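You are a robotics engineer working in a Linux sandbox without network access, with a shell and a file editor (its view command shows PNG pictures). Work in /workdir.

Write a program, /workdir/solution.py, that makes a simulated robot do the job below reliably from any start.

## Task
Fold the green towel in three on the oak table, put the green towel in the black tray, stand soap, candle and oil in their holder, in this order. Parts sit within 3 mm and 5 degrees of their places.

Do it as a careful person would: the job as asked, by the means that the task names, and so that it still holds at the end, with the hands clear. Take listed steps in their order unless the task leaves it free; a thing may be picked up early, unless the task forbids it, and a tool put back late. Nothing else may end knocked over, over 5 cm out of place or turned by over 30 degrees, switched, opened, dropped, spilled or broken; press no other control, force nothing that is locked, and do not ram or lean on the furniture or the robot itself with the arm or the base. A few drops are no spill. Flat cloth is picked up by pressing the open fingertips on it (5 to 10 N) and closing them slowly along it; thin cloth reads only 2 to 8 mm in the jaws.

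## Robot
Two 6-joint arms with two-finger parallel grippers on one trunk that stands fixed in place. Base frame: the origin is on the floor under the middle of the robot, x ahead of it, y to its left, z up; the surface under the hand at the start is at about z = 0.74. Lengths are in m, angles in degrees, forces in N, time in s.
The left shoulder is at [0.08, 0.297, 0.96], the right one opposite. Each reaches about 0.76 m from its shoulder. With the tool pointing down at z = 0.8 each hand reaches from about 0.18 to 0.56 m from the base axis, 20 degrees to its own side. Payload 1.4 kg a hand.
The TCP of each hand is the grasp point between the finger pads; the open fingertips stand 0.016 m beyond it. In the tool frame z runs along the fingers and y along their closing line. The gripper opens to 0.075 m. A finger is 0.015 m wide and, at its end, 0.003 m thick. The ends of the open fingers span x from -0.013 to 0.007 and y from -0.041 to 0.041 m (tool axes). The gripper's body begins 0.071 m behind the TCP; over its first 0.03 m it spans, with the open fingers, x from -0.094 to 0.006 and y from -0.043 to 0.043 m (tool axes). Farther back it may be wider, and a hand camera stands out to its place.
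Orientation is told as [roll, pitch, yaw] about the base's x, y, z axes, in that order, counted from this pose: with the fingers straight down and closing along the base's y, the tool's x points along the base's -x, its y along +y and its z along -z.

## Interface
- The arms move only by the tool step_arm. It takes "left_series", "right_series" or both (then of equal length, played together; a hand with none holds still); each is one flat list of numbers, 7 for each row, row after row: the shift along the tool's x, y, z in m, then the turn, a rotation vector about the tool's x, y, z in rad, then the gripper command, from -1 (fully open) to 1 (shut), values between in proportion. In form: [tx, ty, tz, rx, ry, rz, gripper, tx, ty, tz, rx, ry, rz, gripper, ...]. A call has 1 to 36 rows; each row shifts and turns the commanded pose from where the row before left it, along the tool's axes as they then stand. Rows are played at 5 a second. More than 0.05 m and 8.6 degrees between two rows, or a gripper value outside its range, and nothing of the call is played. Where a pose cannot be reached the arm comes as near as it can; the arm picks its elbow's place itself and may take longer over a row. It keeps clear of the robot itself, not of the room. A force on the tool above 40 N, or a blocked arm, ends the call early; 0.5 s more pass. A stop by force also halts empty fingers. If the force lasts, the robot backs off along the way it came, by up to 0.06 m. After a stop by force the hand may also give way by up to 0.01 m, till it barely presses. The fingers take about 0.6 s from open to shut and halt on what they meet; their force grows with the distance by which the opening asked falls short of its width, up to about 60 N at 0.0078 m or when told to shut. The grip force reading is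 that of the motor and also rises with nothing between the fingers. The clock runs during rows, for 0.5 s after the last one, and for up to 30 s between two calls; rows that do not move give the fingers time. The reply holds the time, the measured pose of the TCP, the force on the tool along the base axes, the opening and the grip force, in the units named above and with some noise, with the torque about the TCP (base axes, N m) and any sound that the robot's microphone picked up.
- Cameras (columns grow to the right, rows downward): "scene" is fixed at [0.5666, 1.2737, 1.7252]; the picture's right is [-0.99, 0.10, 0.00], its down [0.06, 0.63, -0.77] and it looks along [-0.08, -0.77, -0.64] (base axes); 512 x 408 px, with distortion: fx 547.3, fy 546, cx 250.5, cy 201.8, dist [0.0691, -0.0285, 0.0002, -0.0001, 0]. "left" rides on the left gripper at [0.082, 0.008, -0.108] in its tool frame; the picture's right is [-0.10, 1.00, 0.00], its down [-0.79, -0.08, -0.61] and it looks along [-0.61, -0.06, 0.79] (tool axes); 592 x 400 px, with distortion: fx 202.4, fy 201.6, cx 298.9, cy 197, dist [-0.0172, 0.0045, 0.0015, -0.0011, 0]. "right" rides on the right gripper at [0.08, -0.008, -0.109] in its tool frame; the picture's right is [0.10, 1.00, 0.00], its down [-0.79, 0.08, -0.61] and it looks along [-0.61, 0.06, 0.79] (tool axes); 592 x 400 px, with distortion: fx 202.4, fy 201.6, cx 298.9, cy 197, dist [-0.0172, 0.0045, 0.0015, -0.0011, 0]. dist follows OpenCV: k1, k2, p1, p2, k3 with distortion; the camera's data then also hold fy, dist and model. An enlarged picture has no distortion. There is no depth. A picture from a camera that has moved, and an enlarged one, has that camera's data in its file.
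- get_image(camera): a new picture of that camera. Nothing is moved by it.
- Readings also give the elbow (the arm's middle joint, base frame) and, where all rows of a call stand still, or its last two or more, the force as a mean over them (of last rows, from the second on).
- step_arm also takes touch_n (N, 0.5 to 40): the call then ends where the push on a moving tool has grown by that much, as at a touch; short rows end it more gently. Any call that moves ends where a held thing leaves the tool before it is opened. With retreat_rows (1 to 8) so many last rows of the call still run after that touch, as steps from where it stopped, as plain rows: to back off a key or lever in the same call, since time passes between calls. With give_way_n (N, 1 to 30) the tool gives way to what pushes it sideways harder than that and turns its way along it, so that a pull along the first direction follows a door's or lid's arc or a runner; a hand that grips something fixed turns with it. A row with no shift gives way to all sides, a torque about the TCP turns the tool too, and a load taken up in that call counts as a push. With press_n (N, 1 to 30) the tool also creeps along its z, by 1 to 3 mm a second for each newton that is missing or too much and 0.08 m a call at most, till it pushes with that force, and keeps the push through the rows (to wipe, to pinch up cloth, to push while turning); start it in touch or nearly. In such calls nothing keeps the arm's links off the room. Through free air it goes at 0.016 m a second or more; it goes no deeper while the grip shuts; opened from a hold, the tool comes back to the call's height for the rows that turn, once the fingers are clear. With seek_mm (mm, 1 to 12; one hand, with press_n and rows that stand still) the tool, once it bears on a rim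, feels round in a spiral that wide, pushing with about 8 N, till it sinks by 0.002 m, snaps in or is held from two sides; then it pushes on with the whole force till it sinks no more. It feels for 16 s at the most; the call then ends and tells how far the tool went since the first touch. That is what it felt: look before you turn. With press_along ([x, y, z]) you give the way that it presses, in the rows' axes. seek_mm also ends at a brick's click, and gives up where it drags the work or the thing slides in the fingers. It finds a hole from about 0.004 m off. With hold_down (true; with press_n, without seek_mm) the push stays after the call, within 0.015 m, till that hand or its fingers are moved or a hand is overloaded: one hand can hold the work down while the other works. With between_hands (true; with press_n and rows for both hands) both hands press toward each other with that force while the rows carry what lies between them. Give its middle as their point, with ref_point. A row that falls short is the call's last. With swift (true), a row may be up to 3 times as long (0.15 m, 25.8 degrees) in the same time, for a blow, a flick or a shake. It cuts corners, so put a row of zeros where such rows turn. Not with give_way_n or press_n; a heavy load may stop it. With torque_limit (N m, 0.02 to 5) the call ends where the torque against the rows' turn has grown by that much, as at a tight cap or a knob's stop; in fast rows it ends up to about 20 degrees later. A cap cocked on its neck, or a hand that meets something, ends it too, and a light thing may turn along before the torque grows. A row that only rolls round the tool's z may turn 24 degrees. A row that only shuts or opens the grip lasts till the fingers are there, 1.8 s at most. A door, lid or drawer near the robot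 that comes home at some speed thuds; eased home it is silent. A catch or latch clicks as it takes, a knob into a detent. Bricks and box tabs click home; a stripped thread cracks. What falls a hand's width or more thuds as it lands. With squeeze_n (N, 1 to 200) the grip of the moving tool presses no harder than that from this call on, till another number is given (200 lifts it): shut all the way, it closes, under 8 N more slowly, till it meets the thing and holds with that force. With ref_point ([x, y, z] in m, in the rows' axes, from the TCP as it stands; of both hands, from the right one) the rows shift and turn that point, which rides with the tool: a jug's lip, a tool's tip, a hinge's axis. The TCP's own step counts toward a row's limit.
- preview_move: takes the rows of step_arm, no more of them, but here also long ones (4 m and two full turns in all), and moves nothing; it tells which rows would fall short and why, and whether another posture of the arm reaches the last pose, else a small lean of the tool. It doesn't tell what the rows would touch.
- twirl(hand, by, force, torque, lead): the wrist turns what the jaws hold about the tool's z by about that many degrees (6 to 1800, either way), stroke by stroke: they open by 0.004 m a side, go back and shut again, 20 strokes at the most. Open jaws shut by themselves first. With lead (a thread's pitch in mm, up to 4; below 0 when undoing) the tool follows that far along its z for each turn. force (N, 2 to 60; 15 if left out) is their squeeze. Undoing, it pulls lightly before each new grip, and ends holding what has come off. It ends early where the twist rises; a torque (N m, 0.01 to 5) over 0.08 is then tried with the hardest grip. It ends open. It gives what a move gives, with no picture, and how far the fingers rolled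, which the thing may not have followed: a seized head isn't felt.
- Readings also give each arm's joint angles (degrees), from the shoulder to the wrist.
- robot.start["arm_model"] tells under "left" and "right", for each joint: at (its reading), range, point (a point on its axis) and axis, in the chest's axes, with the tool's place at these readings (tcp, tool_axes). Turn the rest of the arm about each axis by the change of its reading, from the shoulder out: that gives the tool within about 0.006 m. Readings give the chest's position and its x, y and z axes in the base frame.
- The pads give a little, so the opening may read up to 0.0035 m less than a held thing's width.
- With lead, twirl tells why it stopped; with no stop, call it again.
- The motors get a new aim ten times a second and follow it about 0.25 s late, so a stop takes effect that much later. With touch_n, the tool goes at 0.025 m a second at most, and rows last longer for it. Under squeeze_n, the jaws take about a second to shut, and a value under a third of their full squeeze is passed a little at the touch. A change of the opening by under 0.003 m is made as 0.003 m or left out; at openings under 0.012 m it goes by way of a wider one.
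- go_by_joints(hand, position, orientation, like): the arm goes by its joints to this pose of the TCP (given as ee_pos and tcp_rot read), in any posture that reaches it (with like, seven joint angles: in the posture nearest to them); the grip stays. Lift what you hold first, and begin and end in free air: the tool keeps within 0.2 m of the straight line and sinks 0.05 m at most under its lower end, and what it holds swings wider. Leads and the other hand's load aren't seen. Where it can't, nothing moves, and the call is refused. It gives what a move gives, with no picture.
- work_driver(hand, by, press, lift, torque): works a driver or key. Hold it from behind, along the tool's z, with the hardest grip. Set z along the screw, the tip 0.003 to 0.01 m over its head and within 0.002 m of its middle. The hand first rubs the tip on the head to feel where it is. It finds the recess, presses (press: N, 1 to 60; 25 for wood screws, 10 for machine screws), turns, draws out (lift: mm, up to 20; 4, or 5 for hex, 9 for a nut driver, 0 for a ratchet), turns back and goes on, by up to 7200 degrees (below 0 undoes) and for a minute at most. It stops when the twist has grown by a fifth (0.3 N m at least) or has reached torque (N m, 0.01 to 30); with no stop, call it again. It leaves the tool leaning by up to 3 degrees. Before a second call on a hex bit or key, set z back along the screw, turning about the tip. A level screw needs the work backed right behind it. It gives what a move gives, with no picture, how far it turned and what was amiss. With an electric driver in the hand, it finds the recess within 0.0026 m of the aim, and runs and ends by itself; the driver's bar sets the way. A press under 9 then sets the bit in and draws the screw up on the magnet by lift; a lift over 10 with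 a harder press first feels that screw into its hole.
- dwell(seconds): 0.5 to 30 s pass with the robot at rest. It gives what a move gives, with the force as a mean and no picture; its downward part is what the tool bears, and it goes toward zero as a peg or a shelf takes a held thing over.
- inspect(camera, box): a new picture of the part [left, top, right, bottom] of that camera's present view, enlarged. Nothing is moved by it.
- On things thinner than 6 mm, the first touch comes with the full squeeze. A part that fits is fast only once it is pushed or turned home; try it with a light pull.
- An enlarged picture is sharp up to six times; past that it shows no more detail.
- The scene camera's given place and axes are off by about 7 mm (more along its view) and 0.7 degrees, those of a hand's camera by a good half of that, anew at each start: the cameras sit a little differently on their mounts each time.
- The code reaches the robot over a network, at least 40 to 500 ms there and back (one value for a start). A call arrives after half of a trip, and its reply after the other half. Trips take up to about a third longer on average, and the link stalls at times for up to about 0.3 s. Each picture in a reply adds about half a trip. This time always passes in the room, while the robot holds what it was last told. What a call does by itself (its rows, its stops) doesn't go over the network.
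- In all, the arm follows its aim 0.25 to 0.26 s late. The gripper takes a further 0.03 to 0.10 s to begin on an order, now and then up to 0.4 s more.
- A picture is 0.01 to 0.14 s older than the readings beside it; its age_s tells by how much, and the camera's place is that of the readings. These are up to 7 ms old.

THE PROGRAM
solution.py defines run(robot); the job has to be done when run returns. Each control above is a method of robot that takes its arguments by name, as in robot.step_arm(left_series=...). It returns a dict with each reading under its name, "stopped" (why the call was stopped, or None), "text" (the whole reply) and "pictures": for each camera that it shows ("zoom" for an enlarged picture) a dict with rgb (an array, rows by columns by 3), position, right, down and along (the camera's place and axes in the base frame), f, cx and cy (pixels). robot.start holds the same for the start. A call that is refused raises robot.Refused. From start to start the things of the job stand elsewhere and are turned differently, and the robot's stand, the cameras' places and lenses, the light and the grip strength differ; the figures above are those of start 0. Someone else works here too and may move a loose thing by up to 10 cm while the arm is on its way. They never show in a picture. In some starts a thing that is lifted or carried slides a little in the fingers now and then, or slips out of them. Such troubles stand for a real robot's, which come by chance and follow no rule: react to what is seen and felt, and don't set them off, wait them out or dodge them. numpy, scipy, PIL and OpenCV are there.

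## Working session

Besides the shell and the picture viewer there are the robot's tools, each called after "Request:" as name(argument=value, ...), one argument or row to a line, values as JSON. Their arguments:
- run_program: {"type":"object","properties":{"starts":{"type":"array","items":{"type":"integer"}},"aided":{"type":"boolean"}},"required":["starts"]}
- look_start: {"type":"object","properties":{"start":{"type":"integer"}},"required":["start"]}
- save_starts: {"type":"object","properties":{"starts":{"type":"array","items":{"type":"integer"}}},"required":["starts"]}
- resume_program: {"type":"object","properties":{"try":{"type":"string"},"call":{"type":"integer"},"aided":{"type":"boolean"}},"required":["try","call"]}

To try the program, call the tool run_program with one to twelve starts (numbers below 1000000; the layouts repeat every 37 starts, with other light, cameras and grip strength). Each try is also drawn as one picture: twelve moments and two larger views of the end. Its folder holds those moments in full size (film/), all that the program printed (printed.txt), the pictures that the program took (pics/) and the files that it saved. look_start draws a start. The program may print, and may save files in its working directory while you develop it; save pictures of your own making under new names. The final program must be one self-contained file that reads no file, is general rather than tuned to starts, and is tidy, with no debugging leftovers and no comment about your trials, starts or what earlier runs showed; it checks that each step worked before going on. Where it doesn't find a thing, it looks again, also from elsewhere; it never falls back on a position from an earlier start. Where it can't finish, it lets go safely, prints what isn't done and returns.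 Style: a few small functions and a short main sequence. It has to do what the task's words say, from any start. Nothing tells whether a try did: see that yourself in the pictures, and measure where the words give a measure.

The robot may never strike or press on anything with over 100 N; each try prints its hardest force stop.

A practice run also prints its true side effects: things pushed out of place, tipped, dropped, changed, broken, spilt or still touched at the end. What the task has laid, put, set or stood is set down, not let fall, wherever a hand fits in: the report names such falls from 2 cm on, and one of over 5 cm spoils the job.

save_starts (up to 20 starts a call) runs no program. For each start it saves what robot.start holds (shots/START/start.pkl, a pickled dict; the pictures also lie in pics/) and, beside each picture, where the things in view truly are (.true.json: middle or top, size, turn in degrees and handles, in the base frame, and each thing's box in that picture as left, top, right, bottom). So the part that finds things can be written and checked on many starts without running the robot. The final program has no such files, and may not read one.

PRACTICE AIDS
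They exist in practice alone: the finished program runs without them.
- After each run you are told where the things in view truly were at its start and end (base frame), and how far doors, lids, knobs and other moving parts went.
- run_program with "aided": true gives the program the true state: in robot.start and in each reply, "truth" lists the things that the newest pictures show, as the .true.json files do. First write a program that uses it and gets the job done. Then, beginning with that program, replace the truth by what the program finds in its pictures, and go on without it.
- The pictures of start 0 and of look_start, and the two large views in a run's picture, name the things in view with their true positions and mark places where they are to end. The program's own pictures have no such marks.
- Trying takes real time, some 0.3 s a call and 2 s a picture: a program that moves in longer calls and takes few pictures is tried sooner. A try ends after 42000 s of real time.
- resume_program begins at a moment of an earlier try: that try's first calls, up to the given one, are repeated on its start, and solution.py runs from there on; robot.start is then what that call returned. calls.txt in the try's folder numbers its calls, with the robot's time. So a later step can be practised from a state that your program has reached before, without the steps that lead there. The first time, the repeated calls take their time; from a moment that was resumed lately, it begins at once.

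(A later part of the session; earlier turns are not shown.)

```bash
    paths = {arm: stations_along(arm, route, (yaws or {}).get(arm)) for arm, route in routes.items()}
    if len(paths) == 2:
        pairs = [tipped_apart(dict(zip(paths, poses))) for poses in zip(*paths.values())]
        paths = {arm: [pair[arm] for pair in pairs] for arm in paths}
    move(paths, step=step, rest=rest)


def pinch_pose(cell, arm, point, yaw, leeway, like=None):
    """A pose with both fingertips level on a point, turned about as asked or like another pose; None if there is none."""
    obstacles, choices = cell.obstacles(), []
    for twist, flip, tilt in product(range(-leeway, leeway + 1, 15), (0, np.pi), range(-32, 41, 4)):
        T = pose(point, tool(yaw + flip + rad(twist), rad(tilt))) @ pose([0.003 - np.clip(tilt, -8, 8) / 1200, 0, -TIP])
        effort = 2 * abs(joints_for(arm.shoulder, T)[0][5]) if like is None else 40 * norm(turn_between(T, like))
        choices.append((abs(tilt) + abs(twist) / 2 + effort, T))
    return next((T for _, T in sorted(choices, key=lambda entry: entry[0]) if arm.allows(T, 6)
                 and arm.allows(shifted(T, 0.04 * UP), 3) and clearance(T, 0.056, obstacles) > 0.008), None)


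def holds_cloth(arm):
    return arm.opening == 0 and arm.width > 0.001


def pinch(poses, opening, force=7):
    """Press the open fingertips on the cloth and close them slowly along it; returns whether cloth comes up."""
    for arm in poses:
        arm.opening = opening
    move({arm: [shifted(T, 0.025 * UP), shifted(T, 0.007 * UP)] for arm, T in poses.items()}, step=0.015, rest=1)
    press(poses, force, [opening] * 5 + list(np.linspace(opening, 0, 10)[1:]) + [0, 0])
    play({arm: [(shifted(arm.read, rise * UP), 0) for rise in (0, 0.008, 0.016, 0.02, 0.02)] for arm in poses})
    return all(holds_cloth(arm) for arm in poses)


def let_go(*arms):
    set_jaws(arms, 0.055, 7)
    move({arm: [shifted(arm.T, 0.02 * UP), arm.raised(arm.T, CLEAR)] for arm in arms})


def pinch_tip(cell, arm, tip, leeway):
    """Look closely at a tip of the towel and pinch it, if it can with the fingers on either side of its middle line."""
    def aim(inset, like):
        T = pinch_pose(cell, arm, tip.point + inset * tip.inward, azimuth(tip.inward), leeway, like)
        if T is None:
            raise Failed("a corner of the towel is out of reach")
        return T

    T = aim(0.032, None)
    for attempt, (inset, opening) in enumerate(((0.032, 0.046), (0.037, 0.051), (0.043, 0.056))):
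        arm.opening, above = opening, arm.raised(T, TABLE + 0.06)
        move({arm: [above] if attempt else way_to(arm, above)}, rest=1)
        plan = Plan(cell, [arm.look()], tip.point, 0.1)
        show_plan(cell, plan, 'close', [tip.point]) #D
        tip = plan.corner_near(tip.point, tip.inward, 0.04) or tip
        T = aim(inset, T)
        caught = pinch({arm: T}, opening)
        log('PINCH', arm.name[0], attempt, round(1000 * arm.width, 1), 'tilt', round(np.degrees(np.arccos(-T[2, 2]))), 'twist', round(np.degrees(wrap(yaw_of(T) - azimuth(tip.inward), np.pi))), grips(cell)) #D
        if caught:
            return
        set_jaws([arm], opening)
    raise Failed("the towel cannot be pinched")


# ---------------------------------------------------------------- opening the towel

HANG = np.array([0.43, 0.0, 1.48])
LOW_END = 0.93
SIDE_VIEWS = rad([-30, -58, -86])


def hang_up(arm, middle):
    """Lift what a hand holds over a point of the table, and on till it hangs free."""
    route = [arm.tip + 0.06 * UP, at(0.8 * middle + 0.2 * HANG, 1.0), at(0.6 * middle + 0.4 * HANG, 1.28), HANG]
    carry({arm: route}, {arm: arm.bearing(HANG)}, rest=4)


def lift_heap(cell):
    """Pinch the tip of the towel that sticks out farthest and hang the towel from it; returns the arm that holds it."""
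    plan = find_towel(cell)
    park(*cell.arms)
    choices = [(tip.bulk + 0.2 * tip.bluntness + 0.1 * (1 + T[2, 2]) + 0.02 * arm.side, arm, tip)
               for arm in cell.arms for tip in plan.tips[:5]
               for T in [pinch_pose(cell, arm, tip.point + 0.032 * tip.inward, azimuth(tip.inward), 90)] if T is not None]
    if not choices:
        raise Failed("the towel is out of reach")
    _, arm, tip = min(choices, key=lambda entry: entry[0])
    show_plan(cell, plan, 'heap', [tip.point]) #D
    pinch_tip(cell, arm, tip, 90)
    hang_up(arm, plan.box[0][:3, 3])
    return arm


def level_pose(arm, point, toward):
    """The pose with the TCP at a point and the fingers toward an azimuth, as nearly level as the arm allows."""
    poses = [pose(point, tool(toward, tilt)) for tilt in rad(range(90, 30, -2))]
    return max(poses, key=lambda T: min(arm.slack(T), 8) + 500 * min(lowest_point(T) - TABLE - 0.1, 0))


def hanging_cloth(cell, views, top):
    """The points of the space under a hand that lie by green in at least two views, and far from it in none."""
    line = np.arange(-0.14, 0.141, 0.004)
    space = np.stack(np.meshgrid(top[0] + line, top[1] + line, np.arange(LOW_END - 0.08, top[2] - 0.1, 0.004), indexing="ij"), -1)
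    votes = np.zeros(space.shape[:3])
    for view in views:
        pixels = view.pixels(space.reshape(len(line), -1, 3))
        shown = hidden_by_arms(cell, view) == 0
        green = cv2.morphologyEx((view.mask("towel") & shown).astype(np.uint8), cv2.MORPH_OPEN, disc(1))
        near = cv2.dilate(green, disc(0.008 * view.scale(at(top, LOW_END)) + 0.5)) > 0
        votes += sample(np.where(near, 1, -10 * shown), pixels).reshape(votes.shape)
    labels, count = ndimage.label(votes > 1.5, np.ones((3, 3, 3)))
    return space[labels == np.argmax(np.bincount(labels.ravel())[1:]) + 1] if count else np.array([top - 0.35 * UP])


def lowest_tip(cell, holder):
    """Look at the hanging towel from several sides, lowering it as needed; returns its lowest tip and the views."""
    arm = holder.other
    while holds_cloth(holder):
        views = []
        for toward in SIDE_VIEWS * arm.side:
            move({arm: arm.arc(level_pose(arm, at(holder.tip, LOW_END + 0.03) - 0.18 * heading(toward), toward))}, rest=1)
            views.append(arm.look())
        points = hanging_cloth(cell, views + [cell.scene.look()], holder.tip)
        lowest = points[np.argmin(points[:, 2])]
        if lowest[2] < LOW_END + 0.055:
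            near = (points[:, 2] < lowest[2] + 0.01) & (np.linalg.norm(points - lowest, axis=1) < 0.04)
            return at(points[near].mean(0), lowest[2]), views
        if holder.tip[2] < LOW_END + 0.27:
            break
        carry({holder: [holder.tip - min(lowest[2] - LOW_END, holder.tip[2] - LOW_END - 0.25) * UP]}, rest=3)
    raise Failed("no tip of the towel hangs from the hand")


def silhouette(view, tip, toward):
    """Where to grip a hanging tip, and how wide it is, as a view along an azimuth shows it."""
    side = heading(toward + np.pi / 2)
    plane = plan_grid(pose(tip, np.column_stack([side, UP, heading(toward)])), 0.07, GRAIN)
    parts = blobs(sample(view.mask("towel") & ~view.hidden, view.pixels(plane)) > 0.5, 30)
    if not parts:
        return tip + 0.018 * UP, 0.07
    points = plane[tuple(parts[0].astype(int).T[::-1])]
    rise, aside = points[:, 2] - points[:, 2].min(), (points - tip) @ side
    middle = (aside[rise < 0.022].min() + aside[rise < 0.022].max()) / 2
    return at(tip + middle * side, min(points[:, 2].min(), tip[2] + 0.008) + 0.014), np.ptp(aside[rise < 0.03])


def grasp_tip(arm, grip, toward):
    """Come up to a hanging tip along an azimuth, look once more, and shut the jaws; returns whether they hold it flat."""
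    ahead = heading(toward)
    ready = level_pose(arm, grip - 0.11 * ahead - 0.01 * UP, toward)
    move({arm: arm.arc(ready)}, rest=2)
    seen = silhouette(arm.look(), grip - 0.02 * UP, toward)[0]
    log('aim', (1000 * (seen - grip)).round()) #D
    move({arm: [level_pose(arm, seen - back * ahead, toward) for back in (0.07, 0.035, 0)]}, step=0.02)
    settle(arm, level_pose(arm, seen, toward), 0.003)
    handshot(arm, 'jaws') #D
    set_jaws([arm], 0, 6)
    log('GRASP', round(1000 * arm.width, 1)) #D
    if holds_cloth(arm) and arm.width < 0.016:
        return True
    set_jaws([arm], WIDEST)
    move({arm: [ready]}, step=0.025)
    return False


def take_lowest(cell, holder):
    """With the free hand, take the lowest tip of the hanging towel edge on; the towel is turned till that works."""
    arm = holder.other
    arm.opening = WIDEST
    for widest, angle in ((0.04, 50), (0.06, -50), (1, 25), (1, 25), (1, -50)):
        tip, views = lowest_tip(cell, holder)
        grips_, widths = zip(*(silhouette(view, tip, toward) for view, toward in zip(views, SIDE_VIEWS * arm.side)))
        sides = np.array([heading(toward + np.pi / 2) for toward in SIDE_VIEWS * arm.side])
        grip = at(np.linalg.lstsq(sides[:, :2], (sides * grips_).sum(1), rcond=None)[0], tip[2] + 0.02)
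        log('TIP', round(holder.tip[2] - tip[2], 3), np.round(1000 * np.array(widths)), (1000 * (grip - tip)[:2]).round()); shot(np.hstack([img8(v)[30:250, 230:370] for v in views]), 'sides') #D
        if min(widths) < widest and grasp_tip(arm, grip, SIDE_VIEWS[np.argmin(widths)] * arm.side):
            return
        pivot = pose(apply(holder.T, WRIST))
        turns = np.linspace(0, holder.side * rad(angle), 6)[1:]
        move({holder: [pivot @ upright(0, yaw) @ inverse(pivot) @ holder.T for yaw in turns]}, step=0.015, rest=8)
    raise Failed("the hanging tip of the towel cannot be caught")


def hand_over(cell, holder, span):
    """Raise the lower hand level with the upper one, which then lets go, and take its place."""
    arm = holder.other
    ways = [0.43 * span * np.array([0, arm.side * np.sin(angle), -np.cos(angle)]) for angle in rad([30, 65, 100])]
    middles = np.linspace((arm.tip + holder.tip) / 2, HANG - 0.06 * UP, 4)[1:]
    carry({arm: middles + ways, holder: middles - ways}, {a: a.bearing(HANG) - a.side * rad(100) for a in cell.arms})
    set_jaws([holder], WIDEST)
    carry({holder: [holder.tip - 0.1 * heading(holder.bearing(holder.tip)) + [0, 0.08 * holder.side, 0]]})
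    travel({holder: holder.leaning(np.array([0.36, 0.3 * holder.side, 0.95]))})
    carry({arm: [HANG]}, {arm: arm.bearing(HANG)}, rest=5)


def take_diagonal(cell, holder):
    """Pass the towel from hand to hand till they hold opposite corners; returns the span between them."""
    for _ in range(5):
        take_lowest(cell, holder)
        span = norm(holder.other.T[:3, 3] - holder.tip)
        log('SPAN', round(span, 3), grips(cell)) #D
        if span > 0.47:
            return span
        hand_over(cell, holder, span)
        holder = holder.other
        corners(cell, 'over', HANG - 0.3 * UP, 0.45) #D
    raise Failed("no opposite corners of the towel were caught")
E
cat > p6_lane.py <<'E'


# ---------------------------------------------------------------- where to fold

def patch(lane, near, far, right=-WIDTH / 2, left=WIDTH / 2):
    """Pose and size of a rectangle in a lane."""
    return lane @ pose([(near + far) / 2, (left + right) / 2, 0]), (far - near, left - right)


def side_lean(arm, frame):
    """How far a hand leans to its own side when both hold an edge: the more, the farther it has to reach across."""
    return rad(np.interp(arm.side * apply(inverse(frame), arm.shoulder)[1], (0.34, 0.54), (8, 32)))


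def in_the_way(cell, lane, points):
    return outside(*patch(lane, -0.15, 0.34, -0.5, WIDTH / 2 + 0.09 + 0.15 * side_lean(cell.left, lane)), points) < 0


def lane_cost(cell, lane):
    """How poorly a lane suits: for want of room or reach, or for the items that stand in it."""
    place, size = patch(lane, -0.04, 0.28)
    corners = apply(place, rectangle(size))
    rim = -outside(cell.table.T, TABLE_SIZE, corners).max()
    if rim < 0.02 or corners[:, 0].min() < 0.255:
        return np.inf
    room = [outside(place, size, thing.skin).min() for thing in (cell.tray, cell.holder)]
    reach = max(norm((apply(lane, [0.15, arm.side * 0.125, 0]) - arm.shoulder)[:2]) for arm in cell.arms)
    items, yaw = in_the_way(cell, lane, [cell.things[name].middle for name in ITEMS]).sum(), azimuth(lane[:3, 0])
    wants = [0.06 - rim, 0.29 - corners[:, 0].min(), 0.04 - room[0], 0.06 - room[1], reach - 0.48, reach - 0.57]
    return (np.maximum(wants, 0) / 0.02) ** 2 @ [1.5, 0.7, 2, 1.5, 0.2, 3] + 0.5 * items + 4 * abs(yaw) + 12 * yaw ** 2


def choose_lane(cell):
    """Where to fold: the middle of the near side of the folded towel, with x pointing away from the robot."""
    lanes = [upright([x, y, TABLE], rad(yaw)) for x, y, yaw in product(
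        np.arange(0.28, 0.46, 0.01), np.arange(-0.33, 0.25, 0.01), range(-25, 26, 5))]
    return min(lanes, key=lambda lane: lane_cost(cell, lane))
E
cat > p7_fold.py <<'E'


# ---------------------------------------------------------------- folding

PEG_DEPTH, PEG_OPENING, PEG_INSET = 0.033, 0.046, 0.025

# Ways of the fingertips, as pairs of distance along the lane or the tray, and height.
UP_CLOSE, HELD_EDGE_OPEN = [(0.1, 0.32), (0.13, 0.5)], [(0.13, 0.46), (0.18, 0.41), (0.3, 0.3), (0.21, 0.2), (0.07, 0.06), (0.03, 0.03), (0.01, 0.018)]
UP_FAR, FREE_EDGE_OPEN = [(0.08, 0.16), (0.16, 0.33), (0.25, 0.47), (0.3, 0.47)], [(0.22, 0.425), (0.17, 0.39), (0.08, 0.32), (-0.04, 0.2), (-0.04, 0.14), (0.0, 0.09), (-0.03, 0.04)]
UP_DOUBLED, FIRST_LAYER = [(0.15, 0.12), (0.19, 0.25), (0.21, 0.36)], [(0.21, 0.335), (0.13, 0.297), (0.08, 0.26), (-0.01, 0.19)]
UPPER_LAYERS = [(-0.03, 0.16), (0.02, 0.148), (0.075, 0.127), (0.12, 0.085), (0.143, 0.045), (0.148, 0.024)]
UP_FOLDED = [(0.03, 0.12), (0.1, 0.23), (0.13, 0.31)]
INTO_TRAY = [(0.18, 0.255), (0.11, 0.225), (0.02, 0.155), (-0.065, 0.075), (-0.098, 0.03)]


def lead(holds, base, way, step=0.025, rest=0):
    """Carry what the hands hold along the x axis of a pose; they pitch about the held edge as the reach asks."""
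    def pitched(frame, pitch):
        return {arm: frame @ pose(0, turn([0, -pitch, 0])) @ hold for arm, hold in holds.items()}

    def least_pitch(frame):
        return max(rad(range(0, 100, 3)), key=lambda pitch: min(8, *(arm.slack(T) for arm, T in pitched(frame, pitch).items())))

    now = np.mean([arm.T @ inverse(hold) for arm, hold in holds.items()], axis=0)
    frames = [upright(now[:3, 3], azimuth(now[:3, 1]) - np.pi / 2)] + [base @ pose([u, 0, h]) for u, h in way]
    frames = [blend(a, b, share) for a, b in zip(frames, frames[1:])
              for share in np.linspace(0, 1, 2 + int(norm((a - b)[:3, 3]) / 0.02))[1:]]
    stations = [pitched(frame, least_pitch(frame)) for frame in frames]
    move({arm: [poses[arm] for poses in stations] for arm in holds}, step=step, rest=rest)
    if not all(holds_cloth(arm) for arm in holds):
        raise Failed("the towel slipped out of the fingers")


def peg_poses(cell, points, twists=(0, 10, -10, 20, -20, 30)):
    """Poses that close both hands across the line between two points, leaning apart till the arms are clear."""
    frame, obstacles = edge_frame(*points), cell.obstacles()
    for more in rad(range(0, 33, 4)):
        poses = {}
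        for twist, (arm, point) in product(twists, zip(cell.arms, points)):
            axes = tool(azimuth(frame[:3, 0]) - arm.side * rad(90 - twist), min(side_lean(arm, frame) + more, rad(36)))
            T = pose(point, axes) @ pose([-0.004, 0, -TIP])
            if arm not in poses and arm.reaches(T, 4) and clearance(T, 0.056, obstacles) > 0.005:
                poses[arm] = T
        if len(poses) == 2 and gap_between(poses) > ELBOW_ROOM + 0.005:
            return poses
    raise Failed("the towel's edge is out of reach")


def holds_of(poses):
    """The poses of both hands in the frame of the line between their fingertips."""
    bar = edge_frame(*(apply(poses[arm], TIP * UP) for arm in sorted(poses, key=lambda arm: -arm.side)))
    return {arm: inverse(bar) @ T for arm, T in poses.items()}


def widened(holds, by):
    return {arm: shifted(hold, [0, arm.side * by / 2, 0]) for arm, hold in holds.items()}


def peg(cell, points):
    """Pinch up a ridge between two points with both hands; returns their holds, or None if one comes up empty."""
    poses = peg_poses(cell, points)
    for arm in cell.arms:
        arm.opening = PEG_OPENING
    move({arm: [arm.raised(poses[arm], CLEAR), shifted(poses[arm], 0.04 * UP)] for arm in cell.arms})
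    caught = pinch(poses, PEG_OPENING)
    log('PEG', [round(1000 * a.width, 1) for a in cell.arms], round(norm(points[0] - points[1]), 3), 'tilt', [round(np.degrees(np.arccos(-T[2, 2]))) for T in poses.values()], grips(cell)) #D
    if caught:
        return widened(holds_of(poses), 0.006)
    let_go(*cell.arms)
    return None


def stretch(cell, holds):
    """Lift the held edge, and draw the hands apart till it holds them back; returns their holds."""
    left, right = cell.arms
    lead(holds, cell.lane, [(0.05, 0.12)], rest=1)
    spans = [norm(left.tip - right.tip)]
    while len(spans) < 2 or spans[-2] + 0.012 < spans[-1] < WIDTH - 0.03:
        move({arm: [shifted(arm.T, 0.01 * arm.side * cell.lane[:3, 1])] for arm in cell.arms}, rest=1)
        spans.append(norm(left.tip - right.tip))
    log('STRETCH', np.round(spans, 3)) #D
    return widened(holds, spans[-1] - 0.008 - norm(apply(holds[left] - holds[right], TIP * UP)))


def lay_flaps(cell, span):
    """Lay the towel down by its diagonal, so that the corners which hang from it trail toward the robot."""
    left, right = cell.arms
    yaw = azimuth(cell.lane[:3, 0])
    across = (span - 0.012) * heading(yaw / 2 - rad(82))
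    way = apply(cell.lane, [[u, 0.13, h] for u, h in ((-0.05, 0.36), (-0.06, 0.25), (0.05, 0.175), (0.14, 0.09), (0.2, 0.03))])
    carry({left: [(left.tip + way[0]) / 2 + [0, 0.03, 0], way[0]], right: [(right.tip + way[0] + across) / 2, way[0] + across]},
          {left: yaw - rad(90), right: yaw + rad(70)}, rest=3)
    corners(cell, 'diag', way[0] + across / 2 - 0.12 * UP, 0.36) #D
    carry({left: way, right: np.maximum(way + across, [0, -1, 0.79])}, step=0.025)
    let_go(right)


def take_short_edge(cell):
    """Open the crumpled towel till the hands hold both ends of a short edge; returns their holds."""
    left, right = cell.arms
    holder = lift_heap(cell)
    for _ in range(3):
        lay_flaps(cell, take_diagonal(cell, holder))
        stand_by(cell, [right], 0.02)
        place = left.tip + cell.lane[:3, :3] @ [-0.19, -0.14, 0]
        plan = plan_round(cell, place, [right.look()])
        tip = plan.corner_near(place, cell.lane[:3, 0], 0.1)
        show_plan(cell, plan, 'flaps', [tip.point] if tip else []) #D
        if tip and pinch_pose(cell, right, tip.point + 0.04 * tip.inward, azimuth(tip.inward), 45) is not None:
            pinch_tip(cell, right, tip, 60)
            half = min(norm(left.tip - right.tip), 0.2) / 2
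            return stretch(cell, holds_of(peg_poses(cell, apply(cell.lane, [[0.05, half, 0.06], [0.05, -half, 0.06]]), (30,))))
        travel({right: right.leaning(np.array([0.3, -0.5, 0.95]))})
        holder = left
        hang_up(left, apply(cell.lane, [0.1, 0, 0]))
    raise Failed("no second corner of the towel lies open")


def lay_down(cell, holds, up, down):
    """Hang the towel from the held edge, lay it down along the lane, and let go."""
    lead(holds, cell.lane, up, 0.035, rest=4)
    corners(cell, 'hang', apply(cell.lane, [up[-1][0], 0, 0.24]), 0.4); log('HANG', in_lane(cell)) #D
    lead(holds, cell.lane, down)
    let_go(*cell.arms)


def peg_near_edge(cell):
    """Pinch the edge that lies nearest; returns the hands' holds, or None, and whether they are at its very ends."""
    plan = look_over(cell, 0.02)
    edge, length = plan.edge_near(cell.lane)
    ends = plan.chord(apply(edge, [0.04, 0, 0]), edge[:3, 1])
    width = norm(ends[0] - ends[1])
    whole = width > WIDTH - 0.018
    points = ends - np.outer([1, -1], edge[:3, 1]) * (PEG_INSET if whole else 0.05)
    points = [plan.chord(point, edge[:3, 0])[1] + PEG_DEPTH * edge[:3, 0] for point in points]
    show_plan(cell, plan, 'open', points); log('NEAR', round(length, 3), round(width, 3), in_lane(cell)) #D
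    if length < 0.12 or not 0.22 < width < WIDTH + 0.04:
        raise Failed("no short edge of the towel lies open")
    return peg(cell, points), whole


def spread_out(cell):
    """Open the towel, and lay it so that its far third lies flat."""
    lay_down(cell, take_short_edge(cell), UP_CLOSE, HELD_EDGE_OPEN)
    for _ in range(5):
        save_state(cell, 'open') #D
        holds, whole = peg_near_edge(cell)
        if holds and whole:
            return lay_down(cell, holds, UP_FAR, FREE_EDGE_OPEN)
        if holds:
            lay_down(cell, stretch(cell, holds), UP_CLOSE, HELD_EDGE_OPEN)
    raise Failed("the towel does not lie down straight")


def peg_third(cell):
    """Pinch the towel at both sides, a third of its length from the far edge; returns the hands' holds."""
    for _ in range(3):
        plan = look_over(cell, 0.2)
        edge, length = plan.edge_near(cell.lane @ upright([0.28, 0, 0], np.pi))
        outer, inner = (plan.chord(apply(edge, [depth, 0, 0]), -edge[:3, 1]) for depth in (0.06, PANEL - 0.002))
        show_plan(cell, plan, 'far', inner); log('FAR', round(length, 3), apply(inverse(edge), np.r_[outer, inner])[:, 1], in_lane(cell)) #D
        if length < 0.2 or abs(norm(inner[0] - inner[1]) - WIDTH) > 0.02 or np.abs((outer - inner) @ edge[:3, 1]).max() > 0.02:
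            raise Failed("the far end of the towel does not lie flat")
        holds = peg(cell, inner + np.outer([1, -1], edge[:3, 1]) * PEG_INSET)
        if holds:
            return holds
    raise Failed("the towel cannot be pinched")


def lay_first_layer(cell, holds):
    """Hang the towel up doubled, and lay the lower half of its long part down; returns the lane that fits that."""
    place = cell.lane @ upright([PANEL, 0, 0], np.pi)
    for _ in range(3):
        lead(holds, cell.lane, UP_DOUBLED, 0.035, rest=4)
        corners(cell, 'hang2', apply(cell.lane, [0.2, 0, 0.2]), 0.3); log('HANG', in_lane(cell)) #D
        lead(holds, cell.lane, FIRST_LAYER, rest=1)
        plan = plan_round(cell, place[:3, 3], [arm.look() for arm in cell.arms])
        edge, length = plan.edge_near(place)
        show_plan(cell, plan, 'first', [edge[:3, 3]]); log('FIRST', round(length, 3), (inverse(cell.lane) @ edge)[:2, 3], in_lane(cell)) #D
        if abs(length - WIDTH) < 0.03 and norm(turn_between(edge, place)) < 0.2 and norm((edge - place)[:3, 3]) < 0.06:
            return upright(at(apply(edge, [PANEL, 0, 0]), TABLE), azimuth(-edge[:3, 0]))
    raise Failed("the towel's end does not lie down flat")


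def is_folded(plan):
    size = plan.box[1]
    return abs(size[0] - WIDTH) < 0.04 and abs(size[1] - PANEL - 0.005) < 0.035 and plan.area > 0.82 * size.prod()


def fold_towel(cell):
    """Fold the towel in three, with one end inside and the other below; returns its pose."""
    spread_out(cell)
    save_state(cell, 'far') #D
    holds = peg_third(cell)
    lane = lay_first_layer(cell, holds)
    lead(holds, lane, UPPER_LAYERS, 0.02)
    set_jaws(cell.arms, 0.05, 6)
    stroke = {arm: lane @ pose([PANEL + 0.033, 0, 0.024], turn([0, -0.25, 0])) @ hold for arm, hold in holds.items()}
    move({arm: [T, shifted(T, 0.05 * UP)] for arm, T in stroke.items()}, step=0.02)
    plan = look_over(cell, PANEL / 2)
    show_plan(cell, plan, 'pack'); log('PACK', plan.box[1], round(plan.area / plan.box[1].prod(), 2), pack_truth(cell)) #D
    if not is_folded(plan):
        raise Failed("the towel does not lie folded in three")
    return plan.box[0]


def lift_folded(cell, T):
    """Pinch the folded towel at its right end and hang it from there; returns the hand's hold."""
    arm = cell.right
    end = upright(T[:3, 3], azimuth(T[:3, 0] * np.sign(T[1, 0]))) @ pose([0.042 - WIDTH / 2, 0, 0])
    park(cell.left)
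    grip = pinch_pose(cell, arm, end[:3, 3] + 0.014 * UP, azimuth(end[:3, 1]), 0)
    if grip is None:
        raise Failed("the folded towel is out of reach")
    arm.opening = 0.06
    travel({arm: arm.raised(grip, TABLE + 0.05)})
    if not pinch({arm: grip}, 0.06, 9):
        raise Failed("the folded towel cannot be pinched")
    log('END', round(1000 * arm.width, 1)) #D
    hold = inverse(shifted(end, 0.014 * UP)) @ grip
    lead({arm: hold}, end, UP_FOLDED, 0.02)
    return hold


def lay_in_tray(cell, hold):
    """Let the hanging towel trail in over the tray's far rim, and set it down along the tray."""
    arm, tray = cell.right, cell.tray.T @ upright(0, np.pi * (cell.tray.T[0, 0] < 0))
    roll = joints_for(arm.shoulder, tray @ pose([INTO_TRAY[-1][0], 0, 0]) @ hold)[0][5]
    holds = {arm: upright(0, np.clip(roll, -1.88, 1.88) - roll) @ hold}
    far = max(u for u in np.arange(-0.1, 0.181, 0.01) if u < 0 or norm(apply(tray, [u, 0, 0.25]) - arm.shoulder) < 0.74)
    lead(holds, tray, [(far, 0.31)], rest=4)
    corners(cell, 'over', arm.tip - 0.13 * UP, 0.3) #D
    lead(holds, tray, [(min(u, far - 0.04 * i), h) for i, (u, h) in enumerate(INTO_TRAY)], 0.02)
    let_go(arm)


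def lies_in_tray(cell):
    """Whether the towel is seen folded, with the tray all round it."""
    plan = plan_round(cell, cell.tray.middle, [look_down(cell.right, cell.tray.middle)])
    show_plan(cell, plan, 'tray'); corners(cell, 'side', cell.tray.middle, 0.25); log('TRAY', plan.box[1], round(plan.area / plan.box[1].prod(), 2), round(outside(cell.tray.T, TRAY_SIZE, plan.outline).max(), 3), pack_truth(cell), in_tray(cell)) #D
    return is_folded(plan) and outside(cell.tray.T, TRAY_SIZE, plan.outline).max() < 0.01


def put_down(cell):
    """Lay down in the lane what still hangs from a hand, and open both."""
    lower, upper = sorted(cell.arms, key=lambda arm: (holds_cloth(arm), arm.tip[2]))
    try:
        set_jaws([lower], WIDEST)
        if holds_cloth(upper) and upper.tip[2] > TABLE + 0.06:
            travel({lower: lower.leaning(apply(cell.lane, [0, 0.3 * lower.side, 0.2]))})
            over = apply(cell.lane, [0.1, 0, 0])
            carry({upper: [at(over, np.clip(upper.tip[2], 0.95, 1.3)), at(over, 1.0), apply(cell.lane, [0, 0, 0.04])]})
    finally:
        set_jaws(cell.arms, WIDEST)
E
python - <<'E'
from ed import *
sub('p8_items','in_the_way(cell.lane, places)','in_the_way(cell, cell.lane, places)')
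sub('p9_main','in_the_way(cell.lane, item.middle)','in_the_way(cell, cell.lane, item.middle)')
sub('p9_main','plan = towel_plan(cell)','plan = find_towel(cell)')
sub('p9_main','''        lay_in_tray(cell, fold_towel(cell))
''','''        T = fold_towel(cell)
        cell.extra['pack'] = T; save_state(cell, 'pack') #D
        lay_in_tray(cell, lift_folded(cell, T))
        if not lies_in_tray(cell):
            raise Failed("the towel does not lie folded in the tray")
''')
sub('dbg','corners(cell)) - TABLE * UP','corners(cell))')
redef('dbg','tauten','''
def in_tray(cell):
    t = truth(cell, 'towel')
    if not t: return ''
    F = true_pose(cell, cell.tray); F = F if F is not None else cell.tray.T @ upright(0, np.pi / 2)
    return (1000 * apply(inverse(F), mine(cell, t['centre']))[:2]).round()
''')
redef('dbg','grips','''
def grips(cell):
    if 'truth' not in cell.robot.start: return ''
    k = corners(cell); out = []
    for a in filter(holds_cloth, cell.arms):
        d = np.linalg.norm(k - a.tip, axis=1); out.append('%s:c%d@%d' % (a.name[0], d.argmin(), 1000 * d.min()))
    return ' '.join(out)
''')
sub('dbg','''    v = plan.views[-1]; im = img8(sample(v.rgb, v.pixels(plan.grid)))
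''','''    im, best = np.zeros(plan.grid.shape, np.uint8), np.full(plan.grid.shape[:2], -9.0)
    for v in plan.views:
        p = v.pixels(plan.grid); d = v.T[:3, 3] - plan.grid; c = sample(v.rgb, p)
        q = d[..., 2] / np.linalg.norm(d, axis=-1) - 2 * (c.max(-1) < 0.2) - 3 * ~v.shows(p) - 2 * sample(v.hidden, p)
        im[q > best] = img8(c)[q > best]; best = np.maximum(best, q)
''')
E
cat > t21.py <<'E'
__name__='x'
exec(open('/workdir/dev/t16.py').read())
W={}
def note(k,v): W[k]=min(W.get(k,(9e9,))[0:2],(round(float(v),3),TAG[0]))
TAG=['']
def log(*a): pass
corners=show_plan=save_state=handshot=shot=in_lane=log
_wr=Arm.within_range
def wr(s,T):
    U=_wr(s,T); note('clip',-norm((U-T)[:3,3])); note('clipdeg',-np.degrees(norm(turn_between(U,T)))); return U
Arm.within_range=wr
def play(rows,**o):
    for i in range(len(next(iter(rows.values())))):
        for a in rows: a.read,a.opening=rows[a][i]
        P={a:a.T for a in C.arms}; note('gap',gap_between(P))
        for a in rows:
            h=a.balls(P[a])[10:]; note('body',(np.linalg.norm(np.maximum(np.abs(h[:,:3])-BODY,0),axis=1)-h[:,3]).min())
            note('obst',clearance(P[a],0.0,OB))
def holds_cloth(a): return True
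def grips(c): return ''
def pinch(poses,o,f=0):
    move({a:[T,shifted(T,0.02*UP)] for a,T in poses.items()}); return True
for st in map(int,sys.argv[1:]) if sys.argv[1:] else range(37):
    C,tr=true_cell(st); c=C; c.lane=lane=choose_lane(c); W.clear(); L,R=c.arms; out=[]; ax=lane[:3,:3]
    n=0
    for k in ITEMS:
        if in_the_way(c,lane,c.things[k].middle): c.things[k].T=upright([0.4,0.8,TABLE],0); n+=1
    OB=c.obstacles()
    def T(t): TAG[0]=t
    try:
        h=c.arms[st%2]; o=h.other; h.read=h.to_read(h.leaning(HANG)); T('swing')
        if st%4>1:
            pv=pose(apply(h.T,WRIST)); move({h:[pv@upright(0,y)@inverse(pv)@h.T for y in np.linspace(0,h.side*rad(50),6)[1:]]})
        T('views')
        for tw in SIDE_VIEWS*o.side: move({o:o.arc(level_pose(o,at(h.tip,0.96)-0.18*heading(tw),tw))})
        T('grasp'); tw=SIDE_VIEWS[st%3]*o.side; move({o:o.arc(level_pose(o,at(h.tip,0.94)-0.11*heading(tw),tw))}); move({o:[level_pose(o,at(h.tip,0.95),tw)]})
        if st<12: out.append('lvl%d'%np.degrees(np.arccos(-o.T[2,2])))
        T('flaps'); lay_flaps(c,0.52); T('standby'); stand_by(c,[R],0.02)
        T('B'); B=at(L.tip+ax@[[-0.16,-0.14,0],[-0.24,-0.12,0]][st%2],0.744); P=pinch_pose(c,R,B+0.032*ax[:,0],azimuth(ax[:,0]),45)
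        if P is None: raise Failed('B')
        travel({R:P}); T('stretch'); holds=stretch(c,holds_of(peg_poses(c,apply(lane,[[0.05,0.095,0.06],[0.05,-0.095,0.06]]),(30,))))
        T('back'); lay_down(c,widened(holds,-0.03),UP_CLOSE,HELD_EDGE_OPEN); T('standby'); stand_by(c,c.arms,0.02)
        T('near2'); holds=peg(c,apply(lane,[[0,0.08,0.004],[0,-0.08,0.004]])); T('back2'); lay_down(c,holds,UP_CLOSE,HELD_EDGE_OPEN); stand_by(c,c.arms,0.02)
        T('near'); holds=peg(c,apply(lane,[[-0.01,0.123,0.004],[-0.01,-0.123,0.004]])); T('forth'); lay_down(c,holds,UP_FAR,FREE_EDGE_OPEN); T('standby'); stand_by(c,c.arms,0.16)
        T('third'); holds=peg(c,apply(lane,[[0.125,0.123,0.004],[0.125,-0.123,0.004]]))
        T('fold'); lead(holds,lane,UP_DOUBLED); lead(holds,lane,FIRST_LAYER); lead(holds,lane,UPPER_LAYERS); T('stroke')
        move({a:[U,shifted(U,0.05*UP)] for a,H in holds.items() for U in [lane@pose([PANEL+0.033,0,0.024],turn([0,-0.25,0]))@H]}); stand_by(c,c.arms,0.08)
        T('lift'); H=lift_folded(c,lane@upright([0.085,0,0],np.pi/2)); T('tray'); lay_in_tray(c,H)
    except Failed as e: out.append('FAIL %s %s'%(TAG[0],e))
    print(st,lane[:2,3].round(2),round(np.degrees(azimuth(ax[:,0]))),'n%d'%n,*out,*['%s %s %s'%(k,*v) for k,v in W.items() if v[0]<{'gap':0.006,'clip':-0.004,'clipdeg':-4,'body':-0.005,'obst':0.01}[k]])
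E
cd ..; time python dev/t21.py
```

```text
0 [0.34 0.03] 0 n1 lvl89 body -0.02 views
1 [ 0.33 -0.04] 0 n1 lvl89 body -0.02 views
2 [ 0.33 -0.06] 0 n2 lvl89 body -0.042 views
3 [ 0.34 -0.1 ] 0 n0 lvl89 body -0.042 views
4 [ 0.3  -0.17] 0 n1 lvl89 body -0.02 views
5 [ 0.3  -0.26] 0 n2 lvl89 FAIL lift a hand did not get where it was sent clip -0.038 lift clipdeg -9.875 lift body -0.02 views
6 [ 0.36 -0.05] 0 n1 lvl89 body -0.042 views
7 [ 0.33 -0.04] 0 n2 lvl89 body -0.042 views
8 [ 0.37 -0.09] 0 n1 lvl89 FAIL tray a hand did not get where it was sent clip -0.125 tray clipdeg -17.027 tray body -0.062 tray
9 [ 0.37 -0.04] 0 n1 lvl89 body -0.02 views
10 [ 0.32 -0.14] 0 n0 lvl89 body -0.042 views
11 [ 0.33 -0.07] 0 n2 lvl89 body -0.042 views
12 [ 0.33 -0.05] 0 n0 body -0.02 views
13 [ 0.33 -0.05] 0 n2 body -0.02 views
14 [ 0.31 -0.22] 0 n3 FAIL tray a hand did not get where it was sent clip -0.086 tray clipdeg -11.681 tray body -0.042 views
15 [ 0.34 -0.03] 0 n0 body -0.042 views
16 [ 0.33 -0.05] 0 n0 body -0.02 views
17 [ 0.34 -0.03] 0 n2 body -0.02 views
18 [ 0.3  -0.27] 0 n1 FAIL lift a hand did not get where it was sent clip -0.043 lift clipdeg -11.058 lift body -0.042 views
19 [ 0.33 -0.01] 0 n0 body -0.042 views
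20 [ 0.36 -0.04] -10 n1 body -0.02 views
21 [0.34 0.1 ] 0 n1 body -0.02 views
22 [ 0.34 -0.05] 0 n3 body -0.042 views
23 [ 0.3  -0.27] 0 n3 FAIL lift a hand did not get where it was sent clip -0.043 lift clipdeg -11.058 lift body -0.042 views
24 [ 0.33 -0.03] 0 n0 body -0.02 views
25 [ 0.33 -0.18] 0 n1 body -0.02 views
26 [ 0.33 -0.03] 0 n0 body -0.042 views
27 [ 0.32 -0.14] 0 n1 body -0.042 views
28 [ 0.33 -0.06] 0 n0 body -0.02 views
29 [0.32 0.16] 0 n0 gap -0.013 stretch body -0.02 views
30 [ 0.32 -0.12] 0 n0 body -0.042 views
31 [0.33 0.01] 0 n2 body -0.042 views
32 [ 0.34 -0.03] 0 n1 body -0.02 views
33 [ 0.34 -0.09] 0 n1 body -0.02 views
34 [ 0.33 -0.22] 0 n2 FAIL tray a hand did not get where it was sent clip -0.083 tray clipdeg -11.681 tray body -0.042 views
35 [ 0.33 -0.07] 0 n1 body -0.042 views
36 [ 0.33 -0.05] 0 n0 body -0.02 viewsTraceback (most recent call last):
  File "<stdin>", line 20, in <module>
  File "/workdir/dev/ed.py", line 7, in redef
    s=open(path).read(); m=re.search(r'^def %s\(.*?\n(?=\n\n|\Z)'%name, s, re.S|re.M); assert m,name
                                                                                              ^
AssertionError: grips

real	3m15.078s
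user	3m14.784s
sys	0m0.177s
```

```bash
cd /workdir; ls; ls dev; wc -l dev/p[0-9]_*.py dev/dbg.py
```

```text
__pycache__
dev
dev_018
dev_020
dev_023
pics
runs
shots
solution.py
start0
tmp
base.py
build.sh
calib_data.py
calib_fit.py
dbg.py
e1.py
ed.py
exp.py
lay.py
lg.sh
msheet.py
off.py
p0_core.py
p1_arm.py
p2_things.py
p3_calib.py
p4_cell.py
p5_towel.py
p6_lane.py
p7_fold.py
p8_items.py
p9_main.py
sheet.py
show.py
stats.py
stats2.py
t1.py
t10.py
t11.py
t12.py
t13.py
t14.py
t15.py
t16.py
t17.py
t18.py
t19.py
t2.py
t20.py
t21.py
t22.py
t23.py
t24.py
t3.py
t4.py
t5.py
t6.py
t7.py
t8.py
t9.py
x1.py
x10.py
x11.py
x2.py
x3.py
x4.py
x5.py
x6.py
x7.py
x8.py
x9.py
   275 dev/p0_core.py
   275 dev/p1_arm.py
   183 dev/p2_things.py
   128 dev/p3_calib.py
   120 dev/p4_cell.py
   375 dev/p5_towel.py
    37 dev/p6_lane.py
   254 dev/p7_fold.py
   240 dev/p8_items.py
    45 dev/p9_main.py
   106 dev/dbg.py
  2038 total
```

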